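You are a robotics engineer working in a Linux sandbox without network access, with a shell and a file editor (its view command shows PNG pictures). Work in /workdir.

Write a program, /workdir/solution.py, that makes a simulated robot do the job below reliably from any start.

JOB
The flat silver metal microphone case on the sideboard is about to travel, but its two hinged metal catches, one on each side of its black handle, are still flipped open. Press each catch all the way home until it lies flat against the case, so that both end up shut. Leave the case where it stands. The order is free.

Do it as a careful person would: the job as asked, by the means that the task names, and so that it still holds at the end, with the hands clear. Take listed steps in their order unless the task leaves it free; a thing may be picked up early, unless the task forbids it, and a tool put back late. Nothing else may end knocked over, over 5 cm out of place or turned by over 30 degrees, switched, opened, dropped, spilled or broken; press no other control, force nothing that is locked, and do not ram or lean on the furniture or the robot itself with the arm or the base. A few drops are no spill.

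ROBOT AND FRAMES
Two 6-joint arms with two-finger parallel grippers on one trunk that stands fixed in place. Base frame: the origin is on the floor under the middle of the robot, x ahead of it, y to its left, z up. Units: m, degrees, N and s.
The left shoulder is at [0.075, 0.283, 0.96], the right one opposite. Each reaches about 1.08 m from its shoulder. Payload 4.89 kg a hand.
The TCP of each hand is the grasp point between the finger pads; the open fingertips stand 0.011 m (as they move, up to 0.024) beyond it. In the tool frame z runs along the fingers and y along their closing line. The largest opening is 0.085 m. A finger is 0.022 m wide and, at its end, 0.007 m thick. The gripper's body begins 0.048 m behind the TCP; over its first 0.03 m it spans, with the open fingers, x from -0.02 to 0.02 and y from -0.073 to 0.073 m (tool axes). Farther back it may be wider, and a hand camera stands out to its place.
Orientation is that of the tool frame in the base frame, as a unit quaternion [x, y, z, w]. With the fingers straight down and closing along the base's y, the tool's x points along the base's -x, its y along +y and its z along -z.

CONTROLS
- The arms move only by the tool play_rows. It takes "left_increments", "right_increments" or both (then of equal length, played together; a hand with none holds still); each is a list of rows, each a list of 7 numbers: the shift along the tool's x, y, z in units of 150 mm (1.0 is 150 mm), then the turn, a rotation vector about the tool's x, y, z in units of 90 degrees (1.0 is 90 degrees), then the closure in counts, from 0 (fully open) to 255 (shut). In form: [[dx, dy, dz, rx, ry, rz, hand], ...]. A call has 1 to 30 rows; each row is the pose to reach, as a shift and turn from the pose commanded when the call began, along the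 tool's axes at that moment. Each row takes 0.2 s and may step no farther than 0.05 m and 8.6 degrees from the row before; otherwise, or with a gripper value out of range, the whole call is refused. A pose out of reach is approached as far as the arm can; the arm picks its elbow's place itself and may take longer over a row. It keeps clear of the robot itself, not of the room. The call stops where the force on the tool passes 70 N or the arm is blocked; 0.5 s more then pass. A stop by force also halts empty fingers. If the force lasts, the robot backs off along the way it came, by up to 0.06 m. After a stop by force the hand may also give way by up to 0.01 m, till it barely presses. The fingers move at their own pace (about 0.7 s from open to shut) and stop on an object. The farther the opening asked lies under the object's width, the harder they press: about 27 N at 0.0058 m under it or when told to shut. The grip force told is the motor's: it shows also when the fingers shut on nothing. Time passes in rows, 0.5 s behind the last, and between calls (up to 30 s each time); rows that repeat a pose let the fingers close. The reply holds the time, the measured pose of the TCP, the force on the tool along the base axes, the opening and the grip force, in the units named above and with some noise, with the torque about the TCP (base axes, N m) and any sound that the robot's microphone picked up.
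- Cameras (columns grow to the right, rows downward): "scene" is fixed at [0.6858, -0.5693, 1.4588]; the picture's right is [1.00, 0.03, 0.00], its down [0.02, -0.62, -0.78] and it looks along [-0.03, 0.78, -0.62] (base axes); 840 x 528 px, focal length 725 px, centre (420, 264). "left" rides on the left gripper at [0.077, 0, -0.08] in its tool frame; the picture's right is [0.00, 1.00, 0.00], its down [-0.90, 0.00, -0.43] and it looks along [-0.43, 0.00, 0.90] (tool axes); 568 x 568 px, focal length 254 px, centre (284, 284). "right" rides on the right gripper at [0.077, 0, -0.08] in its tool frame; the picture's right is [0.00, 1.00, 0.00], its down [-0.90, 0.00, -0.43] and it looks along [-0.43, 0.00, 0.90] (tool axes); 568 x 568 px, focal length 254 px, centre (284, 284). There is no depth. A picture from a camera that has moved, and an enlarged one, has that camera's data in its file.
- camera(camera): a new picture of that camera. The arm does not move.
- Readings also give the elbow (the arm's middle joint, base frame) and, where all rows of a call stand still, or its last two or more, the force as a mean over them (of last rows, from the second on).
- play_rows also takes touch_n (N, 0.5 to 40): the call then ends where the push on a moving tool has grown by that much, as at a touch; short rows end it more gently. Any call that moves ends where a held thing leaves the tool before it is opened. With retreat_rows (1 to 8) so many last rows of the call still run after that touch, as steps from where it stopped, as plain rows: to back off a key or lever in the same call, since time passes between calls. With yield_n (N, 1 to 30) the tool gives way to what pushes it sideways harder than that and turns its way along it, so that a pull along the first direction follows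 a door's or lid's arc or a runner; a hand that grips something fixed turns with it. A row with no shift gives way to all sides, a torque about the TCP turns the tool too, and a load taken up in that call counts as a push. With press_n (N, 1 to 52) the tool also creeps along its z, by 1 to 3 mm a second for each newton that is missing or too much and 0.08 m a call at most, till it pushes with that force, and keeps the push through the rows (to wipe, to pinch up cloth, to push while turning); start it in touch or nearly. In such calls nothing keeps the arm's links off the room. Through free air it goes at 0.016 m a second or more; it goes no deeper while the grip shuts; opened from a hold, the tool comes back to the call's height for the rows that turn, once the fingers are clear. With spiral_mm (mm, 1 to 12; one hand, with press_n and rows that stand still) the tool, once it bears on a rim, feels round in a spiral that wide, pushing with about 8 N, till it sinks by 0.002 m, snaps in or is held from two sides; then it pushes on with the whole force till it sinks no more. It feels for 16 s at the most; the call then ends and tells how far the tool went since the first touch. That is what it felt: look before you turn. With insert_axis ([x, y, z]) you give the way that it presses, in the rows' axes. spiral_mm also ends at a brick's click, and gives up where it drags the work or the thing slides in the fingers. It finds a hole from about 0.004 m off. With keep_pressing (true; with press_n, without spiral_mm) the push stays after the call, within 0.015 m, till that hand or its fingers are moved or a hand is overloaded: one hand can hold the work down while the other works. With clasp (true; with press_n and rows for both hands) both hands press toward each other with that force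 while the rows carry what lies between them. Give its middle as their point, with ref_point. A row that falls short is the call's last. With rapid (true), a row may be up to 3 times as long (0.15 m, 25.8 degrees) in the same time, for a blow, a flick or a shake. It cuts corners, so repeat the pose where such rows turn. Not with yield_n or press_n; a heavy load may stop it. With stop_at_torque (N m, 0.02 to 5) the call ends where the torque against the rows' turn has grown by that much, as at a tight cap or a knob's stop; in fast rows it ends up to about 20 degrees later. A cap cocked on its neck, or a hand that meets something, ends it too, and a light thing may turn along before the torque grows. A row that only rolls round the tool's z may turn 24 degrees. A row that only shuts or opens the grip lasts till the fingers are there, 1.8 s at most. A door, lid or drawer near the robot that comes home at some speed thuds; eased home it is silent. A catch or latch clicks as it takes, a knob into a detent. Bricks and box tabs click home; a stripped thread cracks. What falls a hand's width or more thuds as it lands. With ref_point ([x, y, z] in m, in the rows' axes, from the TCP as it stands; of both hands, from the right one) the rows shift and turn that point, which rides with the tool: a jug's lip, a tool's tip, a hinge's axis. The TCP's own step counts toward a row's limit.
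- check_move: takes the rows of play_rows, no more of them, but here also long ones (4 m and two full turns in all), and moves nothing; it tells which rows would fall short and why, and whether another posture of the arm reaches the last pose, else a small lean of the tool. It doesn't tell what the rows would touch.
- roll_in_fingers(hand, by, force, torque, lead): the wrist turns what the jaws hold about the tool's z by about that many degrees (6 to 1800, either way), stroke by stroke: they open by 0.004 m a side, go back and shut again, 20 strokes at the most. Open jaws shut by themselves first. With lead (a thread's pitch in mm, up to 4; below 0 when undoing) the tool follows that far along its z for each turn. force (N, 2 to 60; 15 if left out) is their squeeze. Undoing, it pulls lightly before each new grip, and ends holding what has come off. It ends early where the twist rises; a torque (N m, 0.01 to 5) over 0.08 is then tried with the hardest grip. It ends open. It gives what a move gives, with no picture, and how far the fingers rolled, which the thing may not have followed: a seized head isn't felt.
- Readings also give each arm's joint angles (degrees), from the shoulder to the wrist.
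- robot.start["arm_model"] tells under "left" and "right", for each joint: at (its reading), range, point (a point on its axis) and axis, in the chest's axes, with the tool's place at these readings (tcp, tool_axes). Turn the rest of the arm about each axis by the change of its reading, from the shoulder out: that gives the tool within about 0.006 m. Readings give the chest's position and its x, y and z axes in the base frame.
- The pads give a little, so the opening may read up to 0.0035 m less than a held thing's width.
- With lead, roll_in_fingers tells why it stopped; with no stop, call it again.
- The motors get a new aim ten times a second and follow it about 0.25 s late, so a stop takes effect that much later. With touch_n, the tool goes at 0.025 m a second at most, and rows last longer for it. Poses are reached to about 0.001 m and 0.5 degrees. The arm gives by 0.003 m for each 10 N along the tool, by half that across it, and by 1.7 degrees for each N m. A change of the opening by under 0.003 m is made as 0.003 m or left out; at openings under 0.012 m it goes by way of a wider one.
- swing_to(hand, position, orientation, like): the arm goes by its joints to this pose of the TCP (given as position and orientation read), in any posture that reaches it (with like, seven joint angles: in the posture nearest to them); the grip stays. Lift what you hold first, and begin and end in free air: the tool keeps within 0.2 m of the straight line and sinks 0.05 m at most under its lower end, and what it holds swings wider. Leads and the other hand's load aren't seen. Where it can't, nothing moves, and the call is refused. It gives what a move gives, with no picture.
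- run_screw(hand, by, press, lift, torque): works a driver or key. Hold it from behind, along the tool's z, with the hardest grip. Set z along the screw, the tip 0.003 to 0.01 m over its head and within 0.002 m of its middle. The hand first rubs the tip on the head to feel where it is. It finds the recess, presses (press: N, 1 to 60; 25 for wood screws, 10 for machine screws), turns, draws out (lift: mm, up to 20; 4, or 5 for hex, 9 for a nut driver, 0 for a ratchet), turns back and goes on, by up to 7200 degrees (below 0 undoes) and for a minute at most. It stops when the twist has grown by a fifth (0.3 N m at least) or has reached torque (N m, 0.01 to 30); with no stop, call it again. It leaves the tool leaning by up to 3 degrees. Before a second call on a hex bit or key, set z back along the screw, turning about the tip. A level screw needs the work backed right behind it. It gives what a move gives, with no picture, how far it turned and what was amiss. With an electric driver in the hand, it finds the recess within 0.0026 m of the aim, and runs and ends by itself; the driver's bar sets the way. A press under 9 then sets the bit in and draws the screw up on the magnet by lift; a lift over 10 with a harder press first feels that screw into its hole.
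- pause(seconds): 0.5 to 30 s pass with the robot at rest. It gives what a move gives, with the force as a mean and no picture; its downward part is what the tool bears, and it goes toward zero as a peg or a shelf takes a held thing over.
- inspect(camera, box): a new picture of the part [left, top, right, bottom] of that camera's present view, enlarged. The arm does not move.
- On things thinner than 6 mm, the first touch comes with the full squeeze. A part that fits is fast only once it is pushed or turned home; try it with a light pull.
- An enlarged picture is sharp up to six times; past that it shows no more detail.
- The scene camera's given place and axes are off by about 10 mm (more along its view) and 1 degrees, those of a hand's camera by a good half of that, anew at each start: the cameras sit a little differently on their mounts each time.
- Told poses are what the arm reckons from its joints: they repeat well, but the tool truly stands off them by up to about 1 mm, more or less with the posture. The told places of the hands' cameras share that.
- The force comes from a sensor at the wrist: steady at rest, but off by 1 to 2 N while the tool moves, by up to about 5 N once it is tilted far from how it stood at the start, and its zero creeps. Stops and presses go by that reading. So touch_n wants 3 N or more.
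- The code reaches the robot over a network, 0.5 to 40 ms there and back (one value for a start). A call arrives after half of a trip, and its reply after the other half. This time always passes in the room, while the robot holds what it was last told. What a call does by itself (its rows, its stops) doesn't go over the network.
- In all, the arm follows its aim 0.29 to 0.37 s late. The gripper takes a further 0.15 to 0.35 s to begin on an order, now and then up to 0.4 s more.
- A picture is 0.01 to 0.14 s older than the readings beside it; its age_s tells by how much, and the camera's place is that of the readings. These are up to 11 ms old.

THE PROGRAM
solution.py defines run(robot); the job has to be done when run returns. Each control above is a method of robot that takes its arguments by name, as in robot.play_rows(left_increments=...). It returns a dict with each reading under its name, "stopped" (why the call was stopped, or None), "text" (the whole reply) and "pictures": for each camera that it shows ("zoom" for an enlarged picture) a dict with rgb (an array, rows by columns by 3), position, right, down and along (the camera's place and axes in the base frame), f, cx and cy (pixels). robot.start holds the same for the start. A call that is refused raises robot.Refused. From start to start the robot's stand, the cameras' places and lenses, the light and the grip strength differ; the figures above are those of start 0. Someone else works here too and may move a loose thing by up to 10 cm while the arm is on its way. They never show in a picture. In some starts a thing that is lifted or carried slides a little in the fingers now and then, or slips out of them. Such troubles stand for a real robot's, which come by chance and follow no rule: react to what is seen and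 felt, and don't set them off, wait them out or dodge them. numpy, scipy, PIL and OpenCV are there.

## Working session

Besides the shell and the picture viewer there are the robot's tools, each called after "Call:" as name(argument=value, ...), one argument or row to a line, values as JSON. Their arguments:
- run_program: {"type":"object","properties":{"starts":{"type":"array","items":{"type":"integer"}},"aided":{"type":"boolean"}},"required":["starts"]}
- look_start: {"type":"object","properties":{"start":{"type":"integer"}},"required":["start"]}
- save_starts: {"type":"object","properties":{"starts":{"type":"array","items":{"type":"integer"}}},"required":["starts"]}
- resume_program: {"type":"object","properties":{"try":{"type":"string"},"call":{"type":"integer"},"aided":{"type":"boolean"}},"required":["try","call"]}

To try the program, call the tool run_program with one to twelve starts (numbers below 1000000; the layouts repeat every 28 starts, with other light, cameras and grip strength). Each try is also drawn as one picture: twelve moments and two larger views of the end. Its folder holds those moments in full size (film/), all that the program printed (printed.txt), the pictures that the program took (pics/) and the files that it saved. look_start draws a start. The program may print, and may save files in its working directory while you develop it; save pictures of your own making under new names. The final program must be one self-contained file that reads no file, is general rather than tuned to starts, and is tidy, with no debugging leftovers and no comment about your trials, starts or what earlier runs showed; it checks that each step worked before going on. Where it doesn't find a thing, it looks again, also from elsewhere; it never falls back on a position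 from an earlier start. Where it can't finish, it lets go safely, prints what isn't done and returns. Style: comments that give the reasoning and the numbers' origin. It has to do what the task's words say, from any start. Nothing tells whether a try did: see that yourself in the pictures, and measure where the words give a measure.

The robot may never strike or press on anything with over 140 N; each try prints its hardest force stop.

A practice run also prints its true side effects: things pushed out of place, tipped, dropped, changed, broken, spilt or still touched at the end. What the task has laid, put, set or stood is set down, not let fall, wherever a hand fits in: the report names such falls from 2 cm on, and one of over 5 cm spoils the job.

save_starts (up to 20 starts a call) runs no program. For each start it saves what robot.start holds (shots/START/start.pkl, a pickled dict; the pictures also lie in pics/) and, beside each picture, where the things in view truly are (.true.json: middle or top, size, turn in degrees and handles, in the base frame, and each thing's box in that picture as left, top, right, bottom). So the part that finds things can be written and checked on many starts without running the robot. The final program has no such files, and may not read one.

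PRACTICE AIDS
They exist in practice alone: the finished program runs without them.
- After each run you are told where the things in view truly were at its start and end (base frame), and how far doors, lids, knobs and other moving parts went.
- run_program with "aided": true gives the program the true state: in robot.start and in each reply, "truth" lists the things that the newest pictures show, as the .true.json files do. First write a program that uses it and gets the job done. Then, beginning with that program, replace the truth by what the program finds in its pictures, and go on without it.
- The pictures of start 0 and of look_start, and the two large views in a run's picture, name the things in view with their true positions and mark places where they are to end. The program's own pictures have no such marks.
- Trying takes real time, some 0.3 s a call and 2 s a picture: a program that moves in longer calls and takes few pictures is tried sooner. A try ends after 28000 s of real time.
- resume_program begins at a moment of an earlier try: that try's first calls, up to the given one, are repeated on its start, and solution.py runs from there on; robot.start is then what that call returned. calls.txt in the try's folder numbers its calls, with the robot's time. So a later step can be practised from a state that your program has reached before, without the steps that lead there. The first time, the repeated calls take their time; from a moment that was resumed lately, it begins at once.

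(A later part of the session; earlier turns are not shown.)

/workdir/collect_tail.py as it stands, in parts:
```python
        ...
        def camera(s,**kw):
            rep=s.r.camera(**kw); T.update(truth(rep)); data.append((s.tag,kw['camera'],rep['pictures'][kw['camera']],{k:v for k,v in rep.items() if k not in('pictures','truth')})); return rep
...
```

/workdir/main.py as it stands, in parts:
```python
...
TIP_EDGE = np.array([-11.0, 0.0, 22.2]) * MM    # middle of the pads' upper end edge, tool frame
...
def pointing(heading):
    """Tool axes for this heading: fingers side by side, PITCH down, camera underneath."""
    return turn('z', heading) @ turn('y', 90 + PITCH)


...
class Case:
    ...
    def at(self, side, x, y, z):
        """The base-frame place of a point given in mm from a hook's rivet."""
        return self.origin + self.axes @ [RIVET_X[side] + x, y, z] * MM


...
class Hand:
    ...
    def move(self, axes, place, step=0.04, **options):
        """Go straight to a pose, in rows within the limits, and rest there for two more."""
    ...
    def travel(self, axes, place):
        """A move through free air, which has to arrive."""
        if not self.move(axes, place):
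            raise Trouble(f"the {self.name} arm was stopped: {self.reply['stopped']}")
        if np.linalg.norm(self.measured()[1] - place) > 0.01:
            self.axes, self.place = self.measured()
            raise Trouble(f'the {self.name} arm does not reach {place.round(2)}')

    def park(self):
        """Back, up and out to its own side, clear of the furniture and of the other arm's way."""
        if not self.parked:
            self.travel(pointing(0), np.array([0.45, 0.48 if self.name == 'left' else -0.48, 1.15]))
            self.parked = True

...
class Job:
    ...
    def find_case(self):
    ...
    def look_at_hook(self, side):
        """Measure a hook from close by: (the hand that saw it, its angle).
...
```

Call:
run_program(
  starts=[33,34,35,36,37,38,39,40],
  aided=true,
)

```text
start 33: the program ran to its end; ended at 130 s after 74 calls; force stops 0; side effects: none; picture: runs/012_start33/film.png
truly, at the start (base frame, m): microphone case left catch middle [0.722, 0.124, 0.85], turned to 70.0 degrees (shut 0.0, open 70.0); microphone case right catch middle [0.723, -0.104, 0.851], turned to 70.0 degrees (shut 0.0, open 70.0); paint brush middle [0.708, 0.269, 0.812], turned -86.0 degrees; marker pen middle [0.715, -0.3, 0.809], turned -86.0 degrees; dusting cloth middle [0.858, 0.288, 0.801], its own corners [[0.753, 0.386, 0.801], [0.758, 0.189, 0.801], [0.956, 0.193, 0.801], [0.952, 0.39, 0.802]], 100% lying open; pen middle [0.75, -0.3, 0.805], turned -95.0 degrees; headphone cord middle [0.761, -0.215, 0.803]; microphone case lid middle [0.872, -0.01, 0.9], turned to -0.0 degrees (shut 0.0, open 100.0); microphone case middle [0.853, -0.011, 0.839], turned -90.0 degrees; tumbler middle [0.845, 0.5, 0.846], turned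 -90.0 degrees
truly, at the end (base frame, m): microphone case left catch middle [0.723, 0.108, 0.869], turned to 0.0 degrees (shut 0.0, open 70.0); microphone case right catch middle [0.725, -0.12, 0.871], turned to 0.1 degrees (shut 0.0, open 70.0)
truly, parts that move: microphone case left catch turns from 0 (shut) to 70 (open) degrees: 70 at the start, -0 to 70 on the way, 0 at the end; microphone case right catch turns from 0 (shut) to 70 (open) degrees: 70 at the start, 0 to 70 on the way, 0.1 at the end; microphone case lid turns from 0 (shut) to 100 (open) degrees: -0 at the start, -0 to -0 on the way, -0 at the end; top sideboard drawer slides from 0 (shut) to 308 (open) mm: 0 at the start, 0 to 0 on the way, 0 at the end; spray bottle trigger turns from 0 (shut) to 20 (open) degrees: -0 at the start, -0 to -0 on the way, -0 at the end
SCENARIO 6 ((0, 0), (30, 0), (-10, 0))
   find_case
   fingers 0.451 [ 0.3 -0.   0. ]
   fit right 70.0 0.243 [ 0.7205 -0.1227  0.8483] 0.4 
   fit right 70.0 0.313 [ 0.7218 -0.1247  0.8502] 0.7 
g0.0    STOP right 12 stopped in row 7 (right hand): the force on the tool changed by as much as was asked; the commanded pose now lies on the row's line, as far along as the tool got [0.7055, -0.0904, 0.8379] [-2.7, -0.1, 0.1]
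-0.3 0.1    fit right 70.25 0.038 [ 0.7405 -0.134   0.8536] 0.9 REJECTED
   find_case
   fit right 69.75 0.25 [ 0.721  -0.123   0.8484] 0.4 
   fit right 70.0 0.303 [ 0.7225 -0.1251  0.8501] 0.7 
g-0.0 g-0.3 1.2 1.3 1.0 1.2 0.3 2.4 2.6 4.7 -0.3 0.3    fit right -0.25 0.285 [ 0.7228 -0.1257  0.8501] 0.9 
The right catch is shut.
   fingers 0.466 [0.4 0.  0. ]
   fit left 69.75 0.295 [0.72   0.1035 0.8496] 0.7 
g0.7 g0.6 1.5 2.4 2.6 2.4 2.4 2.3 2.1 1.4 2.3 2.3 0.8 0.5    fit left 5.5 0.219 [0.7202 0.1033 0.8494] 0.8 
g0.6 g1.1 1.2 1.4 1.6 1.6 1.8 3.2 3.5 4.8 1.1 0.8    fit left -0.25 0.251 [0.72   0.1029 0.8492] 0.9 
The left catch is shut.

start 34: the program ran to its end; ended at 134 s after 72 calls; force stops 0; side effects: none; picture: runs/012_start34/film.png
truly, at the start (base frame, m): microphone case left catch middle [0.672, 0.124, 0.85], turned to 70.0 degrees (shut 0.0, open 70.0); microphone case right catch middle [0.673, -0.104, 0.851], turned to 70.0 degrees (shut 0.0, open 70.0); paint brush middle [0.658, 0.269, 0.812], turned -86.0 degrees; marker pen middle [0.665, -0.3, 0.809], turned -86.0 degrees; headphone cord middle [0.711, -0.215, 0.803]; dusting cloth middle [0.808, 0.288, 0.801], its own corners [[0.703, 0.386, 0.801], [0.708, 0.189, 0.801], [0.906, 0.193, 0.801], [0.902, 0.39, 0.802]], 100% lying open; pen middle [0.7, -0.3, 0.805], turned -95.0 degrees; microphone case lid middle [0.822, -0.01, 0.9], turned to -0.0 degrees (shut 0.0, open 100.0); tumbler middle [0.795, 0.5, 0.846], turned -90.0 degrees; spray bottle middle [0.955, 0.37, 0.935], turned -70.0 degrees; microphone case middle [0.803, -0.011, 0.839], turned -90.0 degrees; lid middle [0.935, 0.52, 1.01], turned -90.0 degrees; headphone plug middle [0.825, -0.29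, 0.806], turned 180.0 degrees
truly, at the end (base frame, m): microphone case left catch middle [0.672, 0.108, 0.87], turned to 0.0 degrees (shut 0.0, open 70.0); microphone case right catch middle [0.674, -0.119, 0.871], turned to 0.0 degrees (shut 0.0, open 70.0); marker pen middle [0.665, -0.3, 0.809], turned -86.0 degrees; headphones middle [0.745, -0.65, 0.837], turned -78.0 degrees
truly, parts that move: microphone case left catch turns from 0 (shut) to 70 (open) degrees: 70 at the start, -0 to 70 on the way, 0 at the end; microphone case right catch turns from 0 (shut) to 70 (open) degrees: 70 at the start, -0 to 70 on the way, 0 at the end; microphone case lid turns from 0 (shut) to 100 (open) degrees: -0 at the start, -0 to -0 on the way, -0 at the end; top sideboard drawer slides from 0 (shut) to 308 (open) mm: 0 at the start, 0 to 0 on the way, 0 at the end; spray bottle trigger turns from 0 (shut) to 20 (open) degrees: -0 at the start, -0 to -0 on the way, -0 at the end
SCENARIO 5 ((0, 0), (0, -100), (10, 0))
   find_case
   fingers 0.424 [ 0.9 -0.1  0.1]
   fit right 70.0 0.263 [ 0.67   -0.1261  0.8488] 0.1 
   fit right 70.0 0.319 [ 0.6704 -0.1258  0.8493] 0.3 
g-0.2 g0.1 -0.6 -0.7 -0.4 -0.4 -0.5 0.1 0.2 0.1 0.3 0.4 0.1 0.8    fit right 78.25 0.011 [ 0.671  -0.2236  0.8495] -0.1 REJECTED
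   find_case
   fit right 70.25 0.269 [ 0.6699 -0.1262  0.8487] 0.1 
   fit right 70.25 0.304 [ 0.6707 -0.1258  0.8491] 0.3 
g0.1 g-0.2 -0.1 0.6 0.4 0.7 1.9 3.5 -0.4 0.1    fit right -0.25 0.237 [ 0.6705 -0.1261  0.8494] 0.5 
The right catch is shut.
   fingers 0.453 [ 0.7 -0.   0.1]
   fit left 70.0 0.248 [0.6697 0.1016 0.8501] 0.2 
g-0.4 g0.2    STOP left 18 stopped in row 4 (left hand): the force on the tool changed by as much as was asked; the commanded pose now lies on the row's line, as far along as the tool got [0.6532, 0.1372, 0.8386] [-1.0, -0.3, 0.7]
-0.6 -0.3    fit left 60.75 0.252 [0.6698 0.1015 0.8503] 0.1 
g-0.5 g-0.5 0.3 0.7 0.5 1.1 2.0 3.5 -0.6 -0.4    fit left -0.75 0.233 [0.6698 0.1012 0.8498] 0.1 
The left catch is shut.

start 35: the program ran to its end; ended at 142 s after 80 calls; force stops 0; side effects: none; picture: runs/012_start35/film.png
truly, at the start (base frame, m): microphone case left catch middle [0.722, 0.074, 0.85], turned to 70.0 degrees (shut 0.0, open 70.0); microphone case right catch middle [0.723, -0.154, 0.851], turned to 70.0 degrees (shut 0.0, open 70.0); paint brush middle [0.708, 0.219, 0.812], turned -86.0 degrees; marker pen middle [0.715, -0.35, 0.809], turned -86.0 degrees; pen middle [0.75, -0.35, 0.805], turned -95.0 degrees; headphone cord middle [0.761, -0.265, 0.803]; dusting cloth middle [0.858, 0.238, 0.801], its own corners [[0.753, 0.336, 0.801], [0.758, 0.139, 0.801], [0.956, 0.143, 0.801], [0.952, 0.34, 0.802]], 100% lying open; headphone plug middle [0.875, -0.34, 0.806], turned 180.0 degrees; microphone case lid middle [0.872, -0.06, 0.9], turned to -0.0 degrees (shut 0.0, open 100.0); microphone case middle [0.853, -0.061, 0.839], turned -90.0 degrees; tumbler middle [0.845, 0.45, 0.846],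 turned -90.0 degrees; spray bottle trigger middle [0.993, 0.354, 1.025], turned to -0.0 degrees (shut 0.0, open 20.0)
truly, at the end (base frame, m): microphone case left catch middle [0.722, 0.058, 0.869], turned to 0.0 degrees (shut 0.0, open 70.0); microphone case right catch middle [0.724, -0.17, 0.871], turned to 0.0 degrees (shut 0.0, open 70.0)
truly, parts that move: microphone case left catch turns from 0 (shut) to 70 (open) degrees: 70 at the start, -0 to 70 on the way, 0 at the end; microphone case right catch turns from 0 (shut) to 70 (open) degrees: 70 at the start, -0 to 70 on the way, 0 at the end; microphone case lid turns from 0 (shut) to 100 (open) degrees: -0 at the start, -0 to -0 on the way, -0 at the end; spray bottle trigger turns from 0 (shut) to 20 (open) degrees: -0 at the start, -0 to -0 on the way, -0 at the end; top sideboard drawer slides from 0 (shut) to 308 (open) mm: 0 at the start, 0 to 0 on the way, 0 at the end
SCENARIO 7 ((0, 0), (-40, 0), (60, 0))
   find_case
   fingers 0.463 [ 0.2  0.  -0. ]
   fit right 70.25 0.272 [ 0.7219 -0.1748  0.8498] -0.2 
   fit right 69.75 0.317 [ 0.7219 -0.1752  0.8506] 0.2 
g1.3 g1.1 2.0 2.0 1.9 1.9 1.8 2.0 1.9 1.9 1.8 1.6 2.0 1.1    fit right 8.75 0.027 [ 0.6853 -0.1783  0.8416] 0.6 REJECTED
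   find_case
   fit right 70.25 0.266 [ 0.7215 -0.1745  0.8497] -0.1 
   fit right 70.0 0.311 [ 0.7222 -0.1754  0.8505] -0.0 
g1.2 g2.4 3.6 3.5 3.3 3.1 3.3 4.9 6.9 1.5 1.8    fit right -0.25 0.263 [ 0.7224 -0.1759  0.8503] 0.4 
The right catch is shut.
   fingers 0.456 [0.3 0.  0. ]
   fit left 70.5 0.243 [0.7184 0.0529 0.8491] 0.8 
   STOP left 30 stopped in row 23 (left hand): the force on the tool changed by as much as was asked; the commanded pose now lies on the row's line, as far along as the tool got [0.6979, 0.0827, 0.8748] [1.9, 0.0, -0.5]
-0.8    fit left 15.5 0.013 [0.7843 0.0562 0.8544] -0.7 REJECTED
   find_case
   fit right 0.5 0.302 [ 0.7212 -0.1752  0.8497] 0.5 
   fit left 69.75 0.262 [0.7181 0.0527 0.8492] 0.7 
g0.3 g0.5 1.7 1.3 1.1 1.8 0.9 1.1 3.2 3.7 5.9 0.5 0.7    fit left -0.25 0.185 [0.7184 0.0524 0.8485] 1.0 
The left catch is shut.

start 36: the program ran to its end; ended at 156 s after 86 calls; force stops 0; side effects: none; picture: runs/012_start36/film.png
truly, at the start (base frame, m): microphone case left catch middle [0.722, 0.124, 0.85], turned to 70.0 degrees (shut 0.0, open 70.0); microphone case right catch middle [0.723, -0.104, 0.851], turned to 70.0 degrees (shut 0.0, open 70.0); paint brush middle [0.708, 0.269, 0.812], turned -86.0 degrees; marker pen middle [0.715, -0.3, 0.809], turned -86.0 degrees; headphone cord middle [0.761, -0.215, 0.803]; pen middle [0.75, -0.3, 0.805], turned -95.0 degrees
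truly, at the end (base frame, m): microphone case left catch middle [0.723, 0.108, 0.87], turned to 0.0 degrees (shut 0.0, open 70.0); microphone case right catch middle [0.725, -0.12, 0.871], turned to 0.0 degrees (shut 0.0, open 70.0)
truly, parts that move: microphone case left catch turns from 0 (shut) to 70 (open) degrees: 70 at the start, -0 to 70 on the way, 0 at the end; microphone case right catch turns from 0 (shut) to 70 (open) degrees: 70 at the start, -0 to 70 on the way, 0 at the end; microphone case lid turns from 0 (shut) to 100 (open) degrees: -0 at the start, -0 to -0 on the way, -0 at the end; top sideboard drawer slides from 0 (shut) to 308 (open) mm: 0 at the start, 0 to 0 on the way, 0 at the end; spray bottle trigger turns from 0 (shut) to 20 (open) degrees: -0 at the start, -0 to -0 on the way, -0 at the end
SCENARIO 4 ((20, 20), (0, 60), (0, -60))
   find_case
   fingers 0.454 [0.7 0.  0. ]
   fit right 69.75 0.234 [ 0.7203 -0.1268  0.8498] -0.1 
   fit right 54.0 0.018 [ 0.7355 -0.1095  0.8556] 0.2 REJECTED
   find_case
   fit right 69.75 0.242 [ 0.7207 -0.1266  0.8497] -0.1 
   fit right 70.25 0.289 [ 0.7213 -0.1256  0.8505] -0.2 
g-0.5    STOP right 12 stopped in row 10 (right hand): the force on the tool changed by as much as was asked; the commanded pose now lies on the row's line, as far along as the tool got [0.6844, -0.0311, 0.8368] [-1.1, 0.0, -0.1]
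-0.7 -0.2    fit right 0.5 0.033 [ 0.7216 -0.0787  0.8503] -0.2 REJECTED
   find_case
   fit right 69.5 0.234 [ 0.7207 -0.1266  0.8498] -0.0 
   fit right 70.25 0.293 [ 0.7218 -0.1254  0.8505] -0.0 
g-0.2 g-0.3 1.2 1.1 1.0 0.6 2.5 2.6 4.8 -0.1 -0.0    fit right 0.0 0.285 [ 0.7223 -0.1262  0.8502] 0.2 
The right catch is shut.
   fingers 0.477 [ 0.8 -0.  -0. ]
   fit left 69.75 0.282 [0.7211 0.1021 0.8503] 0.2 
g1.2 g1.0 1.2 1.3 1.0 1.3 1.5 1.5 1.6 1.6 1.7 1.6 1.0 1.2    fit left 1.0 0.05 [0.7218 0.0509 0.8502] 0.4 REJECTED
   find_case
   fit right 0.25 0.267 [ 0.7214 -0.1272  0.8495] 0.5 
   fit left 69.75 0.305 [0.7203 0.1021 0.8502] 0.1 
g0.9 g1.0 1.8 2.5 2.3 2.4 2.1 3.6 4.3 6.3 0.8 0.7    fit left -0.25 0.245 [0.7205 0.1019 0.8503] 0.2 
The left catch is shut.

start 37: the program ran to its end; ended at 160 s after 88 calls; force stops 0; side effects: none; picture: runs/012_start37/film.png
truly, at the start (base frame, m): microphone case left catch middle [0.672, 0.125, 0.85], turned to 70.0 degrees (shut 0.0, open 70.0); microphone case right catch middle [0.673, -0.103, 0.851], turned to 70.0 degrees (shut 0.0, open 70.0); paint brush middle [0.658, 0.27, 0.812], turned -86.0 degrees; dusting cloth middle [0.808, 0.288, 0.801], its own corners [[0.703, 0.386, 0.801], [0.707, 0.189, 0.801], [0.906, 0.193, 0.801], [0.901, 0.39, 0.802]], 100% lying open; spray bottle trigger middle [0.942, 0.404, 1.025], turned to -0.0 degrees (shut 0.0, open 20.0); marker pen middle [0.665, -0.3, 0.809], turned -86.0 degrees; headphone cord middle [0.711, -0.215, 0.803]; tumbler middle [0.795, 0.5, 0.846], turned -90.0 degrees; pen middle [0.7, -0.3, 0.805], turned -95.0 degrees; spray bottle middle [0.955, 0.37, 0.935], turned -70.0 degrees; lid middle [0.935, 0.52, 1.01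], turned -90.0 degrees; microphone case lid middle [0.822, -0.01, 0.9], turned to -0.0 degrees (shut 0.0, open 100.0); water bottle middle [0.935, 0.52, 0.906], turned -90.0 degrees; sponge middle [0.955, 0.23, 0.816]; microphone case middle [0.803, -0.01, 0.839], turned -90.0 degrees; headphone plug middle [0.825, -0.29, 0.806], turned 180.0 degrees
truly, at the end (base frame, m): microphone case left catch middle [0.672, 0.109, 0.87], turned to 0.0 degrees (shut 0.0, open 70.0); microphone case right catch middle [0.674, -0.119, 0.871], turned to 0.0 degrees (shut 0.0, open 70.0); marker pen middle [0.665, -0.3, 0.809], turned -86.0 degrees
truly, parts that move: microphone case left catch turns from 0 (shut) to 70 (open) degrees: 70 at the start, -0 to 70 on the way, 0 at the end; microphone case right catch turns from 0 (shut) to 70 (open) degrees: 70 at the start, -0 to 70 on the way, 0 at the end; spray bottle trigger turns from 0 (shut) to 20 (open) degrees: -0 at the start, -0 to -0 on the way, -0 at the end; microphone case lid turns from 0 (shut) to 100 (open) degrees: -0 at the start, -0 to -0 on the way, -0 at the end; top sideboard drawer slides from 0 (shut) to 308 (open) mm: 0 at the start, 0 to 0 on the way, 0 at the end
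SCENARIO 3 ((-100, 0), (0, -25), (0, 25))
   find_case
   fingers 0.355 [-0.   0.   0.2]
   fit right 70.0 0.285 [ 0.6733 -0.1183  0.849 ] 0.5 
   fit right 79.5 0.022 [ 0.5809 -0.1095  0.8424] -0.4 REJECTED
   find_case
   fit right 70.0 0.291 [ 0.6729 -0.1183  0.8491] 0.6 
   fit right 70.25 0.318 [ 0.6725 -0.1222  0.8497] 0.9 
g0.9 g0.9    STOP right 18 stopped in row 8 (right hand): the force on the tool changed by as much as was asked; the commanded pose now lies on the row's line, as far along as the tool got [0.6459, -0.1075, 0.8512] [-2.4, 1.3, 0.2]
0.8 1.0    fit right 0.0 0.044 [ 0.6729 -0.1409  0.8494] 0.8 REJECTED
   find_case
   fit right 64.0 0.309 [ 0.6734 -0.1181  0.849 ] 0.4 
   fit right 63.75 0.3 [ 0.6726 -0.1222  0.8496] 0.7 
g1.1 g1.4 2.3 2.1 2.5 2.2 3.0 2.6 1.9 4.1 5.0 1.2 1.2    fit right 0.0 0.271 [ 0.6727 -0.1226  0.849 ] 0.9 
The right catch is shut.
   fingers 0.462 [0.5 0.  0. ]
   fit left 70.5 0.253 [0.6699 0.1028 0.8498] 0.4 
g1.6 g1.9 2.3 2.3 2.3 2.2 2.2 2.3 2.2 2.2 2.3 2.1 2.1 1.9    fit left -1.25 0.037 [0.6708 0.1218 0.8492] -0.0 REJECTED
   find_case
   fit right 0.25 0.302 [ 0.6734 -0.1191  0.8487] 0.9 
   fit left 69.75 0.279 [0.67   0.1025 0.8496] 0.2 
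g1.9 g2.2 3.2 3.0 3.3 3.3 3.3 4.4 4.7 7.6 2.1 2.1    fit left -0.5 0.199 [0.6698 0.1023 0.8494] 0.3 
The left catch is shut.

start 38: the program ran to its end; ended at 192 s after 104 calls; force stops 0; side effects: none; picture: runs/012_start38/film.png
truly, at the start (base frame, m): microphone case left catch middle [0.722, 0.074, 0.85], turned to 70.0 degrees (shut 0.0, open 70.0); microphone case right catch middle [0.723, -0.154, 0.851], turned to 70.0 degrees (shut 0.0, open 70.0); paint brush middle [0.708, 0.219, 0.812], turned -86.0 degrees; marker pen middle [0.715, -0.35, 0.809], turned -86.0 degrees; headphone cord middle [0.761, -0.265, 0.803]; pen middle [0.75, -0.35, 0.805], turned -95.0 degrees; dusting cloth middle [0.858, 0.238, 0.801], its own corners [[0.753, 0.336, 0.801], [0.758, 0.139, 0.801], [0.956, 0.143, 0.801], [0.952, 0.34, 0.802]], 100% lying open; microphone case lid middle [0.872, -0.06, 0.9], turned to -0.0 degrees (shut 0.0, open 100.0); tumbler middle [0.845, 0.45, 0.846], turned -90.0 degrees; microphone case middle [0.853, -0.061, 0.839], turned -90.0 degrees
truly, at the end (base frame, m): microphone case left catch middle [0.722, 0.058, 0.869], turned to 0.0 degrees (shut 0.0, open 70.0); microphone case right catch middle [0.724, -0.17, 0.871], turned to 0.1 degrees (shut 0.0, open 70.0)
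truly, parts that move: microphone case left catch turns from 0 (shut) to 70 (open) degrees: 70 at the start, -0 to 70 on the way, 0 at the end; microphone case right catch turns from 0 (shut) to 70 (open) degrees: 70 at the start, -0 to 70 on the way, 0.1 at the end; microphone case lid turns from 0 (shut) to 100 (open) degrees: -0 at the start, -0 to -0 on the way, -0 at the end; top sideboard drawer slides from 0 (shut) to 308 (open) mm: 0 at the start, 0 to 0 on the way, 0 at the end; spray bottle trigger turns from 0 (shut) to 20 (open) degrees: -0 at the start, -0 to -0 on the way, -0 at the end
SCENARIO 2 ((100, 0), (0, 25), (0, -25))
   find_case
   fingers 0.43 [ 0.7 -0.  -0.1]
   fit right 70.25 0.27 [ 0.7201 -0.1776  0.8502] -0.3 
   fit right 79.75 0.006 [ 0.8083 -0.1843  0.8651] -0.4 REJECTED
   find_case
   fit right 70.25 0.283 [ 0.7198 -0.1774  0.8504] -0.1 
   fit right 70.25 0.313 [ 0.7214 -0.1763  0.85  ] -0.2 
g0.5 g-0.2    STOP right 12 stopped in row 12 (right hand): the force on the tool changed by as much as was asked; the commanded pose now lies on the row's line, as far along as the tool got [0.6938, -0.1168, 0.8346] [-1.2, 0.5, -0.1]
0.1 0.8    fit right 0.25 0.033 [ 0.721  -0.1621  0.8507] -0.1 REJECTED
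   find_case
   fit right 70.0 0.288 [ 0.7195 -0.1771  0.8506] -0.1 
   fit right 70.0 0.309 [ 0.7211 -0.176   0.8504] -0.0 
g0.2 g0.7 1.8 1.0 1.7 1.8 1.8 3.6 5.2 0.5 0.9    fit right 0.0 0.28 [ 0.7212 -0.1769  0.8504] 0.3 
The right catch is shut.
   fingers 0.446 [ 0.1 -0.   0. ]
   fit left 70.0 0.245 [0.7186 0.0515 0.8486] -0.1 
g1.1 g0.8 0.8 0.8 0.6 0.7 0.7 0.7 0.8 0.9 1.1 1.2 0.9 0.9    fit left 0.5 0.045 [0.7192 0.0328 0.8485] 0.7 REJECTED
   find_case
   fit right 0.5 0.268 [ 0.7201 -0.1785  0.8501] 0.2 
   fit left 69.5 0.277 [0.7183 0.0514 0.8486] -0.2 
g0.8 g0.5 1.9 1.9 1.9 1.9 2.4 2.1 2.1 2.5 2.5 2.4 0.6 0.9    fit left 2.75 0.214 [0.7186 0.0518 0.8485] 0.0 
g0.8 g0.9 0.7 0.7 1.1 1.1 2.0 1.9 3.2 5.4 0.9 0.9    fit left -0.25 0.224 [0.7187 0.0515 0.8481] 0.2 
The left catch is shut.

start 39: the program ran to its end; ended at 134 s after 74 calls; force stops 0; side effects: none; picture: runs/012_start39/film.png
truly, at the start (base frame, m): microphone case left catch middle [0.722, 0.124, 0.85], turned to 70.0 degrees (shut 0.0, open 70.0); microphone case right catch middle [0.723, -0.104, 0.851], turned to 70.0 degrees (shut 0.0, open 70.0); marker pen middle [0.715, -0.3, 0.809], turned -86.0 degrees; headphone cord middle [0.761, -0.215, 0.803]; pen middle [0.75, -0.3, 0.805], turned -95.0 degrees; paint brush middle [0.708, 0.269, 0.812], turned -86.0 degrees; microphone case lid middle [0.872, -0.01, 0.9], turned to -0.0 degrees (shut 0.0, open 100.0); headphone plug middle [0.875, -0.29, 0.806], turned 180.0 degrees; microphone case middle [0.853, -0.011, 0.839], turned -90.0 degrees; dusting cloth middle [0.858, 0.288, 0.801], its own corners [[0.753, 0.386, 0.801], [0.758, 0.189, 0.801], [0.956, 0.193, 0.801], [0.952, 0.39, 0.802]], 100%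 lying open; tumbler middle [0.845, 0.5, 0.846], turned -90.0 degrees; top sideboard drawer middle [0.809, -0.1, 0.63], slid to 0.0 (shut 0.0, open 0.308)
truly, at the end (base frame, m): microphone case left catch middle [0.723, 0.109, 0.869], turned to 0.0 degrees (shut 0.0, open 70.0); microphone case right catch middle [0.724, -0.119, 0.871], turned to 0.1 degrees (shut 0.0, open 70.0)
truly, parts that move: microphone case left catch turns from 0 (shut) to 70 (open) degrees: 70 at the start, -0 to 70 on the way, 0 at the end; microphone case right catch turns from 0 (shut) to 70 (open) degrees: 70 at the start, -0 to 70 on the way, 0.1 at the end; microphone case lid turns from 0 (shut) to 100 (open) degrees: -0 at the start, -0 to -0 on the way, -0 at the end; top sideboard drawer slides from 0 (shut) to 308 (open) mm: 0 at the start, 0 to 0 on the way, 0 at the end; spray bottle trigger turns from 0 (shut) to 20 (open) degrees: -0 at the start, -0 to -0 on the way, -0 at the end
SCENARIO 1 ((0, -100), (0, -12), (0, 12))
   find_case
   fingers 0.465 [ 0.2 -0.   0.1]
   fit right 69.75 0.245 [ 0.7219 -0.1241  0.8519] 0.1 
   fit right 17.0 0.012 [ 0.7202 -0.2233  0.8527] -1.3 REJECTED
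   find_case
   fit right 69.75 0.25 [ 0.7224 -0.1241  0.8517] 0.1 
   fit right 70.0 0.282 [ 0.7218 -0.1246  0.8515] 0.2 
g0.1 g0.4    STOP right 18 stopped in row 8 (right hand): the force on the tool changed by as much as was asked; the commanded pose now lies on the row's line, as far along as the tool got [0.696, -0.0963, 0.8513] [-0.5, 0.1, -1.2]
0.0 0.3    fit right 53.75 0.309 [ 0.7219 -0.1244  0.8511] 0.2 
g-0.1 g0.0 0.9 1.0 1.0 1.2 1.1 2.8 3.6 0.1 0.3    fit right 0.0 0.274 [ 0.7224 -0.1252  0.8509] 0.5 
The right catch is shut.
   fingers 0.437 [0.3 0.  0.1]
   fit left 69.75 0.297 [0.72   0.1026 0.8491] 0.1 
g1.8 g1.4 2.7 3.1 2.0 2.5 2.4 2.7 2.7 2.7 2.4 2.1 1.4 1.6    fit left 15.25 0.232 [0.72   0.1026 0.849 ] 0.3 
g1.6 g1.0 2.3 3.1 2.2 2.9 3.1 3.0 3.8 5.0 1.7 1.8    fit left -0.5 0.229 [0.7197 0.1022 0.8488] 0.4 
The left catch is shut.

start 40: the program ran to its end; ended at 129 s after 71 calls; force stops 0; side effects: none; picture: runs/012_start40/film.png
truly, at the start (base frame, m): microphone case left catch middle [0.722, 0.074, 0.85], turned to 70.0 degrees (shut 0.0, open 70.0); microphone case right catch middle [0.723, -0.154, 0.851], turned to 70.0 degrees (shut 0.0, open 70.0); paint brush middle [0.708, 0.219, 0.812], turned -86.0 degrees; marker pen middle [0.715, -0.35, 0.809], turned -86.0 degrees; headphone cord middle [0.761, -0.265, 0.803]; pen middle [0.75, -0.35, 0.805], turned -95.0 degrees; microphone case lid middle [0.872, -0.06, 0.9], turned to -0.0 degrees (shut 0.0, open 100.0); dusting cloth middle [0.858, 0.238, 0.801], its own corners [[0.753, 0.336, 0.801], [0.758, 0.139, 0.801], [0.956, 0.143, 0.801], [0.952, 0.34, 0.802]], 100% lying open
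truly, at the end (base frame, m): microphone case left catch middle [0.723, 0.059, 0.87], turned to 0.0 degrees (shut 0.0, open 70.0); microphone case right catch middle [0.724, -0.169, 0.871], turned to 0.0 degrees (shut 0.0, open 70.0)
truly, parts that move: microphone case left catch turns from 0 (shut) to 70 (open) degrees: 70 at the start, -0 to 70 on the way, 0 at the end; microphone case right catch turns from 0 (shut) to 70 (open) degrees: 70 at the start, -0 to 70 on the way, 0 at the end; microphone case lid turns from 0 (shut) to 100 (open) degrees: -0 at the start, -0 to -0 on the way, -0 at the end; top sideboard drawer slides from 0 (shut) to 308 (open) mm: 0 at the start, 0 to 0 on the way, 0 at the end; spray bottle trigger turns from 0 (shut) to 20 (open) degrees: -0 at the start, -0 to -0 on the way, -0 at the end
SCENARIO 0 ((0, 100), (0, 6), (0, -6))
   find_case
   fingers 0.443 [0.2 0.  0.1]
   fit right 70.0 0.282 [ 0.7216 -0.1781  0.8547] -0.1 
   fit right 0.25 0.043 [ 0.7209 -0.0761  0.8507] 0.2 REJECTED
   find_case
   fit right 70.0 0.283 [ 0.7215 -0.1778  0.8546] -0.0 
   fit right 70.0 0.293 [ 0.7211 -0.1761  0.8511] -0.1 
g1.8 g1.8 3.1 3.2 3.1 3.1 2.9 3.1 2.7 2.5 3.0 3.1 1.7 2.3    fit right 1.75 0.274 [ 0.7214 -0.1763  0.8511] 0.2 
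g1.9 g2.0 3.5 3.5 3.2 4.9 5.7 1.9 1.8    fit right 0.0 0.286 [ 0.7213 -0.1767  0.8513] 0.4 
The right catch is shut.
   fingers 0.455 [ 0.  -0.   0.1]
   fit left 69.75 0.244 [0.7198 0.0527 0.8489] -0.0 
g1.2 g1.2    STOP left 18 stopped in row 15 (left hand): the force on the tool changed by as much as was asked; the commanded pose now lies on the row's line, as far along as the tool got [0.6938, 0.0857, 0.874] [-2.2, 1.1, -1.7]
0.9 1.4    fit left 14.75 0.242 [0.7193 0.0526 0.849 ] 0.2 
g1.2 g0.9 2.6 2.4 2.5 2.5 3.1 3.5 4.6 1.0 1.3    fit left -0.25 0.219 [0.7196 0.0524 0.8487] 0.3 
The left catch is shut.
```

```bash
cd /workdir && cat > fault_tail.py <<'EOF'


_run2=run
def run(robot):
    global fit_hook, likely_cases
    import os
    os.makedirs('/tmp/faultctr',exist_ok=True)
    k=0
    while True:
        try: os.mkdir(f'/tmp/faultctr/{k}'); break
        except FileExistsError: k+=1
    SC=['shove right','shove left','outlook5','outlook4','other hand','blind']
    sc=SC[k%len(SC)]; print('SCENARIO',k,sc)
    fh,lc=fit_hook,likely_cases
    if sc.startswith('shove'):
        side=sc.split()[1]
        job=Job(robot); job.find_case(); hand,_=job.look_at_hook(side); ax=pointing(0)
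        x=45 if side=='right' else -45
        hand.travel(ax,job.case.at(side,x,50,50)-ax@TIP_EDGE)
        hand.move(ax,job.case.at(side,x,50,-75)-ax@TIP_EDGE,step=0.005)
        hand.travel(ax,job.case.at(side,x,50,80)-ax@TIP_EDGE)
        hand.park()
        st=dict(hand.reply); st['pictures']={n:robot.camera(camera=n)['pictures'][n] for n in ('left','right')}
        class R:
            start=st
            def __getattr__(s,k): return getattr(robot,k)
        return _run2(R())
    if sc.startswith('outlook') or sc=='blind':
        n=[0]; first=99 if sc=='blind' else int(sc[-1])
        def likely_cases(view):
            n[0]+=1; print('   outlook',n[0])
            return lc(view) if n[0]>=first else []
    if sc=='other hand':
        m=Job.measure
        def measure(s,hand,side,case):
            a=m(s,hand,side,case)
            if hand.place[0]>0.5 and hand.name==side: s.case=None; print('   forced miss'); return None
            return a
        Job.measure=measure
    _run2(robot)
EOF
rm -rf /tmp/faultctr; cat main.py dbg_tail.py fault_tail.py > solution.py
```

```text
(no output)
```

Call:
run_program(
  starts=[41,42,43,44,45,46],
  aided=true,
)

```text
start 41: the program ran to its end; ended at 140 s after 81 calls; force stops 0; side effects: none; picture: runs/013_start41/film.png
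truly, at the start (base frame, m): microphone case left catch middle [0.722, 0.124, 0.85], turned to 70.0 degrees (shut 0.0, open 70.0); microphone case right catch middle [0.723, -0.104, 0.851], turned to 70.0 degrees (shut 0.0, open 70.0); paint brush middle [0.708, 0.269, 0.812], turned -86.0 degrees; marker pen middle [0.715, -0.3, 0.809], turned -86.0 degrees; headphone cord middle [0.761, -0.215, 0.803]; pen middle [0.75, -0.3, 0.805], turned -95.0 degrees; dusting cloth middle [0.858, 0.288, 0.801], its own corners [[0.753, 0.386, 0.801], [0.758, 0.189, 0.801], [0.956, 0.193, 0.801], [0.952, 0.39, 0.802]], 100% lying open; microphone case lid middle [0.872, -0.01, 0.9], turned to -0.0 degrees (shut 0.0, open 100.0); microphone case middle [0.853, -0.011, 0.839], turned -90.0 degrees
truly, at the end (base frame, m): microphone case left catch middle [0.748, 0.094, 0.862], turned to 0.0 degrees (shut 0.0, open 70.0); microphone case right catch middle [0.792, -0.13, 0.863], turned to 0.3 degrees (shut 0.0, open 70.0)
truly, parts that move: microphone case left catch turns from 0 (shut) to 70 (open) degrees: 70 at the start, 0 to 70 on the way, 0 at the end; microphone case right catch turns from 0 (shut) to 70 (open) degrees: 70 at the start, 0.3 to 70 on the way, 0.3 at the end; microphone case lid turns from 0 (shut) to 100 (open) degrees: -0 at the start, -0 to 0.7 on the way, -0 at the end; top sideboard drawer slides from 0 (shut) to 308 (open) mm: 0 at the start, 0 to 0 on the way, 0 at the end; middle sideboard drawer slides from 0 (shut) to 308 (open) mm: 0 at the start, 0 to 0 on the way, 0 at the end; spray bottle trigger turns from 0 (shut) to 20 (open) degrees: -0 at the start, -0 to -0 on the way, -0 at the end
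SCENARIO 0 shove right
   fingers 0.464 [ 0.4 -0.   0. ]
   fit right 70.0 0.244 [ 0.7211 -0.1277  0.8521] -0.2 
   fit right 70.0 0.326 [ 0.7215 -0.1263  0.8503] -0.1 
-0.7    fingers 0.475 [ 0.6 -0.  -0.1]
   fit right 83.75 0.047 [1.2698 0.3845 0.8214] 40.9 REJECTED
   fit left -4.25 0.109 [1.0943 0.552  0.7829] 42.7 REJECTED
   fit right 71.0 0.177 [ 0.7881 -0.1371  0.844 ] 10.0 
   fit right 70.0 0.247 [ 0.7877 -0.1357  0.8431] 10.3 
g-0.4 g-0.1 0.6 0.0 0.3 0.5 0.4 0.1 0.3 0.3 -0.1 -0.2 -0.4 -0.4    fit right -0.25 0.257 [ 0.7891 -0.1366  0.8433] 10.7 
The right catch is shut.
   fingers 0.416 [-0.3 -0.   0.2]
   fit left 69.75 0.25 [0.7463 0.0904 0.8415] 11.2 
g-0.9 g-0.5 -0.8 -0.1 0.1 -0.1 -0.2 0.3 -0.2 -0.7 0.1 0.3 -0.9 -0.4    fit left 5.25 0.191 [0.7472 0.0899 0.8411] 11.6 
g-0.8 g-0.8 -0.6 -0.6 -0.6 0.2 -0.1 -0.1 -0.5 -0.5 -0.4 -0.7 -1.1 -0.8    fit left 0.0 0.193 [0.7474 0.0891 0.8414] 11.7 
The left catch is shut.

start 42: the program ran to its end; ended at 98 s after 53 calls; force stops 0; side effects: none; picture: runs/013_start42/film.png
truly, at the start (base frame, m): microphone case left catch middle [0.722, 0.074, 0.85], turned to 70.0 degrees (shut 0.0, open 70.0); microphone case right catch middle [0.723, -0.154, 0.851], turned to 70.0 degrees (shut 0.0, open 70.0); marker pen middle [0.715, -0.35, 0.809], turned -86.0 degrees; pen middle [0.75, -0.35, 0.805], turned -95.0 degrees; headphone cord middle [0.761, -0.265, 0.803]; paint brush middle [0.708, 0.219, 0.812], turned -86.0 degrees; headphone plug middle [0.875, -0.34, 0.806], turned 180.0 degrees; notebook middle [0.96, -0.48, 0.806], turned -86.0 degrees; microphone case lid middle [0.872, -0.06, 0.9], turned to -0.0 degrees (shut 0.0, open 100.0); guitar pick middle [1.003,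 -0.352, 0.801], turned 64.0 degrees; headphones middle [0.795, -0.7, 0.837], turned -78.0 degrees; guitar pick middle [1.013, -0.306, 0.801], turned -80.0 degrees; microphone case middle [0.853, -0.061, 0.839], turned -90.0 degrees; dusting cloth middle [0.858, 0.238, 0.801], its own corners [[0.753, 0.336, 0.801], [0.758, 0.139, 0.801], [0.956, 0.143, 0.801], [0.952, 0.34, 0.802]], 100% lying open
truly, at the end (base frame, m): microphone case left catch middle [0.722, 0.058, 0.87], turned to 0.0 degrees (shut 0.0, open 70.0); microphone case right catch middle [0.724, -0.17, 0.871], turned to 0.0 degrees (shut 0.0, open 70.0)
truly, parts that move: microphone case left catch turns from 0 (shut) to 70 (open) degrees: 70 at the start, -0 to 70 on the way, 0 at the end; microphone case right catch turns from 0 (shut) to 70 (open) degrees: 70 at the start, -0 to 70 on the way, 0 at the end; microphone case lid turns from 0 (shut) to 100 (open) degrees: -0 at the start, -0 to -0 on the way, -0 at the end; top sideboard drawer slides from 0 (shut) to 308 (open) mm: 0 at the start, 0 to 0 on the way, 0 at the end; spray bottle trigger turns from 0 (shut) to 20 (open) degrees: -0 at the start, -0 to -0 on the way, -0 at the end
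SCENARIO 3 outlook4
   fingers 0.47 [ 0.5 -0.  -0. ]
   outlook 1
   fingers 0.419 [0.5 0.  0. ]
   outlook 2
   outlook 3
   outlook 4
   fit right 70.25 0.286 [ 0.7239 -0.1677  0.8485] 0.7 
   fit right 70.0 0.315 [ 0.7217 -0.1752  0.8506] 0.6 
g1.0 g1.0 2.0 1.8 2.2 2.1 3.6 3.6 5.3 0.8 1.0    fit right 0.0 0.253 [ 0.7217 -0.1758  0.8504] 1.0 
The right catch is shut.
   fit left 69.5 0.26 [0.7196 0.0527 0.8491] 0.6 
g0.6 g0.1 0.9 0.7 0.8 0.6 1.1 0.9 2.2 4.5 0.4 0.3    fit left -0.5 0.247 [0.7196 0.0523 0.849 ] 0.7 
The left catch is shut.

start 43: the program ran to its end; ended at 218 s after 114 calls; force stops 0; side effects: none; picture: runs/013_start43/film.png
truly, at the start (base frame, m): microphone case left catch middle [0.722, 0.124, 0.85], turned to 70.0 degrees (shut 0.0, open 70.0); microphone case right catch middle [0.723, -0.104, 0.851], turned to 70.0 degrees (shut 0.0, open 70.0); paint brush middle [0.708, 0.269, 0.812], turned -86.0 degrees; marker pen middle [0.715, -0.3, 0.809], turned -86.0 degrees; headphone cord middle [0.761, -0.215, 0.803]; pen middle [0.75, -0.3, 0.805], turned -95.0 degrees; tumbler middle [0.845, 0.5, 0.846], turned -90.0 degrees; dusting cloth middle [0.858, 0.288, 0.801], its own corners [[0.753, 0.386, 0.801], [0.758, 0.189, 0.801], [0.956, 0.193, 0.801], [0.952, 0.39, 0.802]], 100% lying open; microphone case lid middle [0.872, -0.01, 0.9], turned to -0.0 degrees (shut 0.0, open 100.0); headphone plug middle [0.875, -0.29, 0.806], turned 180.0 degrees; microphone case middle [0.853, -0.011, 0.839], turned -90.0 degrees; spray bottle middle [1.005, 0.37, 0.935], turned -70.0 degrees
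truly, at the end (base frame, m): microphone case left catch middle [0.723, 0.109, 0.87], turned to 0.0 degrees (shut 0.0, open 70.0); microphone case right catch middle [0.724, -0.119, 0.871], turned to 0.0 degrees (shut 0.0, open 70.0)
truly, parts that move: microphone case left catch turns from 0 (shut) to 70 (open) degrees: 70 at the start, -0 to 70 on the way, 0 at the end; microphone case right catch turns from 0 (shut) to 70 (open) degrees: 70 at the start, -0 to 70 on the way, 0 at the end; microphone case lid turns from 0 (shut) to 100 (open) degrees: -0 at the start, -0 to -0 on the way, -0 at the end; top sideboard drawer slides from 0 (shut) to 308 (open) mm: 0 at the start, 0 to 0 on the way, 0 at the end; spray bottle trigger turns from 0 (shut) to 20 (open) degrees: -0 at the start, -0 to -0 on the way, -0 at the end
SCENARIO 4 other hand
   fingers 0.464 [ 0.5 -0.   0. ]
   fit right 70.0 0.238 [ 0.7202 -0.1249  0.8486] -0.0 
   fit right 70.0 0.327 [ 0.721  -0.1248  0.8498] 0.0 
   forced miss
   fit right 69.75 0.242 [ 0.7206 -0.1249  0.8483] -0.1 
   fit right 70.25 0.291 [ 0.7209 -0.1249  0.8501] -0.1 
   forced miss
   fit right 70.0 0.24 [ 0.7202 -0.1251  0.8486] 0.1 
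   fit right 70.0 0.32 [ 0.7213 -0.1249  0.8499] 0.2 
   forced miss
   fit right 69.75 0.244 [ 0.7206 -0.1249  0.8484] -0.1 
   fingers 0.439 [0.2 0.  0.1]
   fit right 70.25 0.273 [ 0.7207 -0.1258  0.8497] -0.1 
g-0.8 g-0.8 -0.4 0.2 0.4 0.2 1.0 2.8 -0.3    fit right -0.25 0.264 [ 0.7211 -0.1253  0.8499] 0.1 
   forced miss
   fit right 0.0 0.234 [ 0.7201 -0.1254  0.8485] 0.4 
   fit right -0.25 0.246 [ 0.7211 -0.1257  0.8501] 0.2 
   forced miss
   fit right 0.25 0.227 [ 0.7201 -0.1254  0.8488] 0.4 
   fit right 0.0 0.258 [ 0.7211 -0.1253  0.8498] 0.3 
   forced miss
   fit right 0.25 0.23 [ 0.7201 -0.1256  0.8487] 0.6 
   fit right 0.25 0.22 [ 0.7213 -0.1264  0.8492] 0.3 
The right catch is shut.
   fit left 69.75 0.301 [0.7189 0.102  0.8486] -0.1 
   forced miss
   fit right 0.25 0.238 [ 0.7203 -0.1253  0.8484] 0.5 
   fit left 69.75 0.312 [0.719  0.1017 0.8485] -0.2 
   forced miss
   fit right 0.25 0.227 [ 0.7201 -0.1254  0.8485] 0.3 
   fit left 70.0 0.268 [0.7191 0.1022 0.8486] 0.0 
   forced miss
   fit right 0.25 0.226 [ 0.7203 -0.1255  0.8485] 0.4 
   fit left 70.0 0.301 [0.7197 0.1029 0.8489] 0.2 
g1.9 g1.6 2.4 2.8 2.7 2.8 2.7 3.9 4.7 1.7    fit left 0.0 0.253 [0.7191 0.1018 0.8483] 0.2 
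   forced miss
   fit right 0.0 0.232 [ 0.7203 -0.1256  0.8486] 0.5 
   fit left 0.25 0.265 [0.7185 0.1015 0.8484] 0.4 
   forced miss
   fit right 0.25 0.223 [ 0.7205 -0.1256  0.8485] 0.5 
   fit left 0.5 0.231 [0.7184 0.1016 0.8485] 0.5 
   forced miss
   fit right 0.25 0.233 [ 0.7203 -0.1259  0.8485] 0.4 
   fit left -0.5 0.262 [0.7191 0.1023 0.8487] 0.3 
The left catch is shut.

start 44: the program ran to its end; ended at 93 s after 51 calls; force stops 0; side effects: none; picture: runs/013_start44/film.png
truly, at the start (base frame, m): microphone case left catch middle [0.722, 0.074, 0.85], turned to 70.0 degrees (shut 0.0, open 70.0); microphone case right catch middle [0.723, -0.154, 0.851], turned to 70.0 degrees (shut 0.0, open 70.0); marker pen middle [0.715, -0.35, 0.809], turned -86.0 degrees; paint brush middle [0.708, 0.219, 0.812], turned -86.0 degrees; pen middle [0.75, -0.35, 0.805], turned -95.0 degrees; headphone cord middle [0.761, -0.265, 0.803]; headphone plug middle [0.875, -0.34, 0.806], turned 180.0 degrees; microphone case lid middle [0.872, -0.06, 0.9], turned to -0.0 degrees (shut 0.0, open 100.0); dusting cloth middle [0.858, 0.238, 0.801], its own corners [[0.753, 0.336, 0.801], [0.758, 0.139, 0.801], [0.956, 0.143, 0.801], [0.952, 0.34, 0.802]], 100% lying open; microphone case middle [0.853, -0.061, 0.839], turned -90.0 degrees
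truly, at the end (base frame, m): microphone case left catch middle [0.723, 0.059, 0.87], turned to 0.0 degrees (shut 0.0, open 70.0); microphone case right catch middle [0.724, -0.169, 0.871], turned to 0.0 degrees (shut 0.0, open 70.0)
truly, parts that move: microphone case left catch turns from 0 (shut) to 70 (open) degrees: 70 at the start, -0 to 70 on the way, 0 at the end; microphone case right catch turns from 0 (shut) to 70 (open) degrees: 70 at the start, -0 to 70 on the way, 0 at the end; microphone case lid turns from 0 (shut) to 100 (open) degrees: -0 at the start, -0 to -0 on the way, -0 at the end; top sideboard drawer slides from 0 (shut) to 308 (open) mm: 0 at the start, 0 to 0 on the way, 0 at the end; spray bottle trigger turns from 0 (shut) to 20 (open) degrees: -0 at the start, -0 to -0 on the way, -0 at the end
SCENARIO 2 outlook5
   fingers 0.456 [0.1 0.  0.1]
   outlook 1
   fingers 0.466 [0.5 0.  0.1]
   outlook 2
   outlook 3
   outlook 4
   outlook 5
   fit right 71.0 0.22 [ 0.721  -0.1754  0.8515] 0.3 
   fit right 69.75 0.296 [ 0.7217 -0.176   0.8503] 0.8 
g-0.3 g-0.3 0.4 0.9 0.7 0.7 2.7 -0.4 -0.3    fit right 0.0 0.25 [ 0.7222 -0.176   0.8502] 0.9 
The right catch is shut.
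   fit left 69.75 0.27 [0.7198 0.0518 0.85  ] -0.3 
g3.0 g3.1 2.9 4.0 3.6 3.4 4.5 6.6 3.2 3.1    fit left -0.75 0.223 [0.7201 0.0517 0.8497] -0.2 
The left catch is shut.

start 45: the program ran to its end; ended at 104 s after 57 calls; force stops 0; side effects: brush was pushed out of place; picture: runs/013_start45/film.png
truly, at the start (base frame, m): microphone case left catch middle [0.722, 0.124, 0.85], turned to 70.0 degrees (shut 0.0, open 70.0); microphone case right catch middle [0.723, -0.104, 0.851], turned to 70.0 degrees (shut 0.0, open 70.0); marker pen middle [0.715, -0.3, 0.809], turned -86.0 degrees; headphone cord middle [0.761, -0.215, 0.803]; pen middle [0.75, -0.3, 0.805], turned -95.0 degrees; paint brush middle [0.708, 0.269, 0.812], turned -86.0 degrees; microphone case lid middle [0.872, -0.01, 0.9], turned to -0.0 degrees (shut 0.0, open 100.0); headphone plug middle [0.875, -0.29, 0.806], turned 180.0 degrees; microphone case middle [0.853, -0.011, 0.839], turned -90.0 degrees
truly, at the end (base frame, m): microphone case left catch middle [0.791, 0.134, 0.87], turned to 0.0 degrees (shut 0.0, open 70.0); microphone case right catch middle [0.751, -0.091, 0.871], turned to 0.0 degrees (shut 0.0, open 70.0)
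truly, parts that move: microphone case left catch turns from 0 (shut) to 70 (open) degrees: 70 at the start, -0 to 70 on the way, 0 at the end; microphone case right catch turns from 0 (shut) to 70 (open) degrees: 70 at the start, -0 to 70 on the way, 0 at the end; microphone case lid turns from 0 (shut) to 100 (open) degrees: -0 at the start, -0 to -0 on the way, -0 at the end; top sideboard drawer slides from 0 (shut) to 308 (open) mm: 0 at the start, 0 to 0 on the way, 0 at the end; spray bottle trigger turns from 0 (shut) to 20 (open) degrees: -0 at the start, -0 to -0 on the way, -0 at the end
SCENARIO 1 shove left
   fingers 0.464 [ 0.9 -0.  -0.1]
   fit right 69.75 0.238 [ 0.7211 -0.1275  0.8512] -0.7 
   fingers 0.457 [-0.   0.   0.1]
   fit left 70.0 0.273 [0.7206 0.1021 0.8494] -0.1 
-0.8    fingers 0.455 [0.4 0.  0. ]
   fit right 70.25 0.248 [ 0.7462 -0.0992  0.8511] -11.1 
   fit right 70.0 0.282 [ 0.7473 -0.0968  0.8508] -10.8 
g1.1 g0.9 2.5 2.3 1.5 2.2 2.0 3.0 4.3 1.0 1.4    fit right 0.0 0.208 [ 0.7475 -0.0972  0.8505] -10.6 
The right catch is shut.
   fingers 0.458 [ 0.  -0.   0.1]
   fit left 70.0 0.262 [0.7879 0.1269 0.849 ] -9.9 
g-0.2 g0.1 0.0 0.6 0.2 -0.6 1.5 1.5 4.2 -0.5 -0.6    fit left -0.25 0.271 [0.7872 0.1272 0.8489] -10.2 
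The left catch is shut.

start 46: the program ran to its end; ended at 50 s after 32 calls; force stops 0; side effects: none; picture: runs/013_start46/film.png
truly, at the start (base frame, m): microphone case left catch middle [0.722, 0.124, 0.85], turned to 70.0 degrees (shut 0.0, open 70.0); microphone case right catch middle [0.723, -0.104, 0.851], turned to 70.0 degrees (shut 0.0, open 70.0); paint brush middle [0.708, 0.269, 0.812], turned -86.0 degrees; marker pen middle [0.715, -0.3, 0.809], turned -86.0 degrees; headphone cord middle [0.761, -0.215, 0.803]; pen middle [0.75, -0.3, 0.805], turned -95.0 degrees; microphone case lid middle [0.872, -0.01, 0.9], turned to -0.0 degrees (shut 0.0, open 100.0); microphone case middle [0.853, -0.011, 0.839], turned -90.0 degrees; headphone plug middle [0.875, -0.29, 0.806], turned 180.0 degrees
truly, at the end (base frame, m): microphone case left catch middle [0.722, 0.124, 0.85], turned to 70.0 degrees (shut 0.0, open 70.0); microphone case right catch middle [0.723, -0.104, 0.851], turned to 70.0 degrees (shut 0.0, open 70.0)
truly, parts that move: microphone case left catch turns from 0 (shut) to 70 (open) degrees: 70 at the start, 70 to 70 on the way, 70 at the end; microphone case right catch turns from 0 (shut) to 70 (open) degrees: 70 at the start, 70 to 70 on the way, 70 at the end; microphone case lid turns from 0 (shut) to 100 (open) degrees: -0 at the start, -0 to -0 on the way, -0 at the end
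SCENARIO 5 blind
   fingers 0.453 [0.2 0.  0. ]
   outlook 1
   fingers 0.475 [0.1 0.  0.1]
   outlook 2
   outlook 3
   outlook 4
   outlook 5
Not done: the right catch is not known to be shut: the case was not seen from anywhere.
   outlook 6
   outlook 7
   outlook 8
   outlook 9
   outlook 10
Not done: the left catch is not known to be shut: the case was not seen from anywhere.
```

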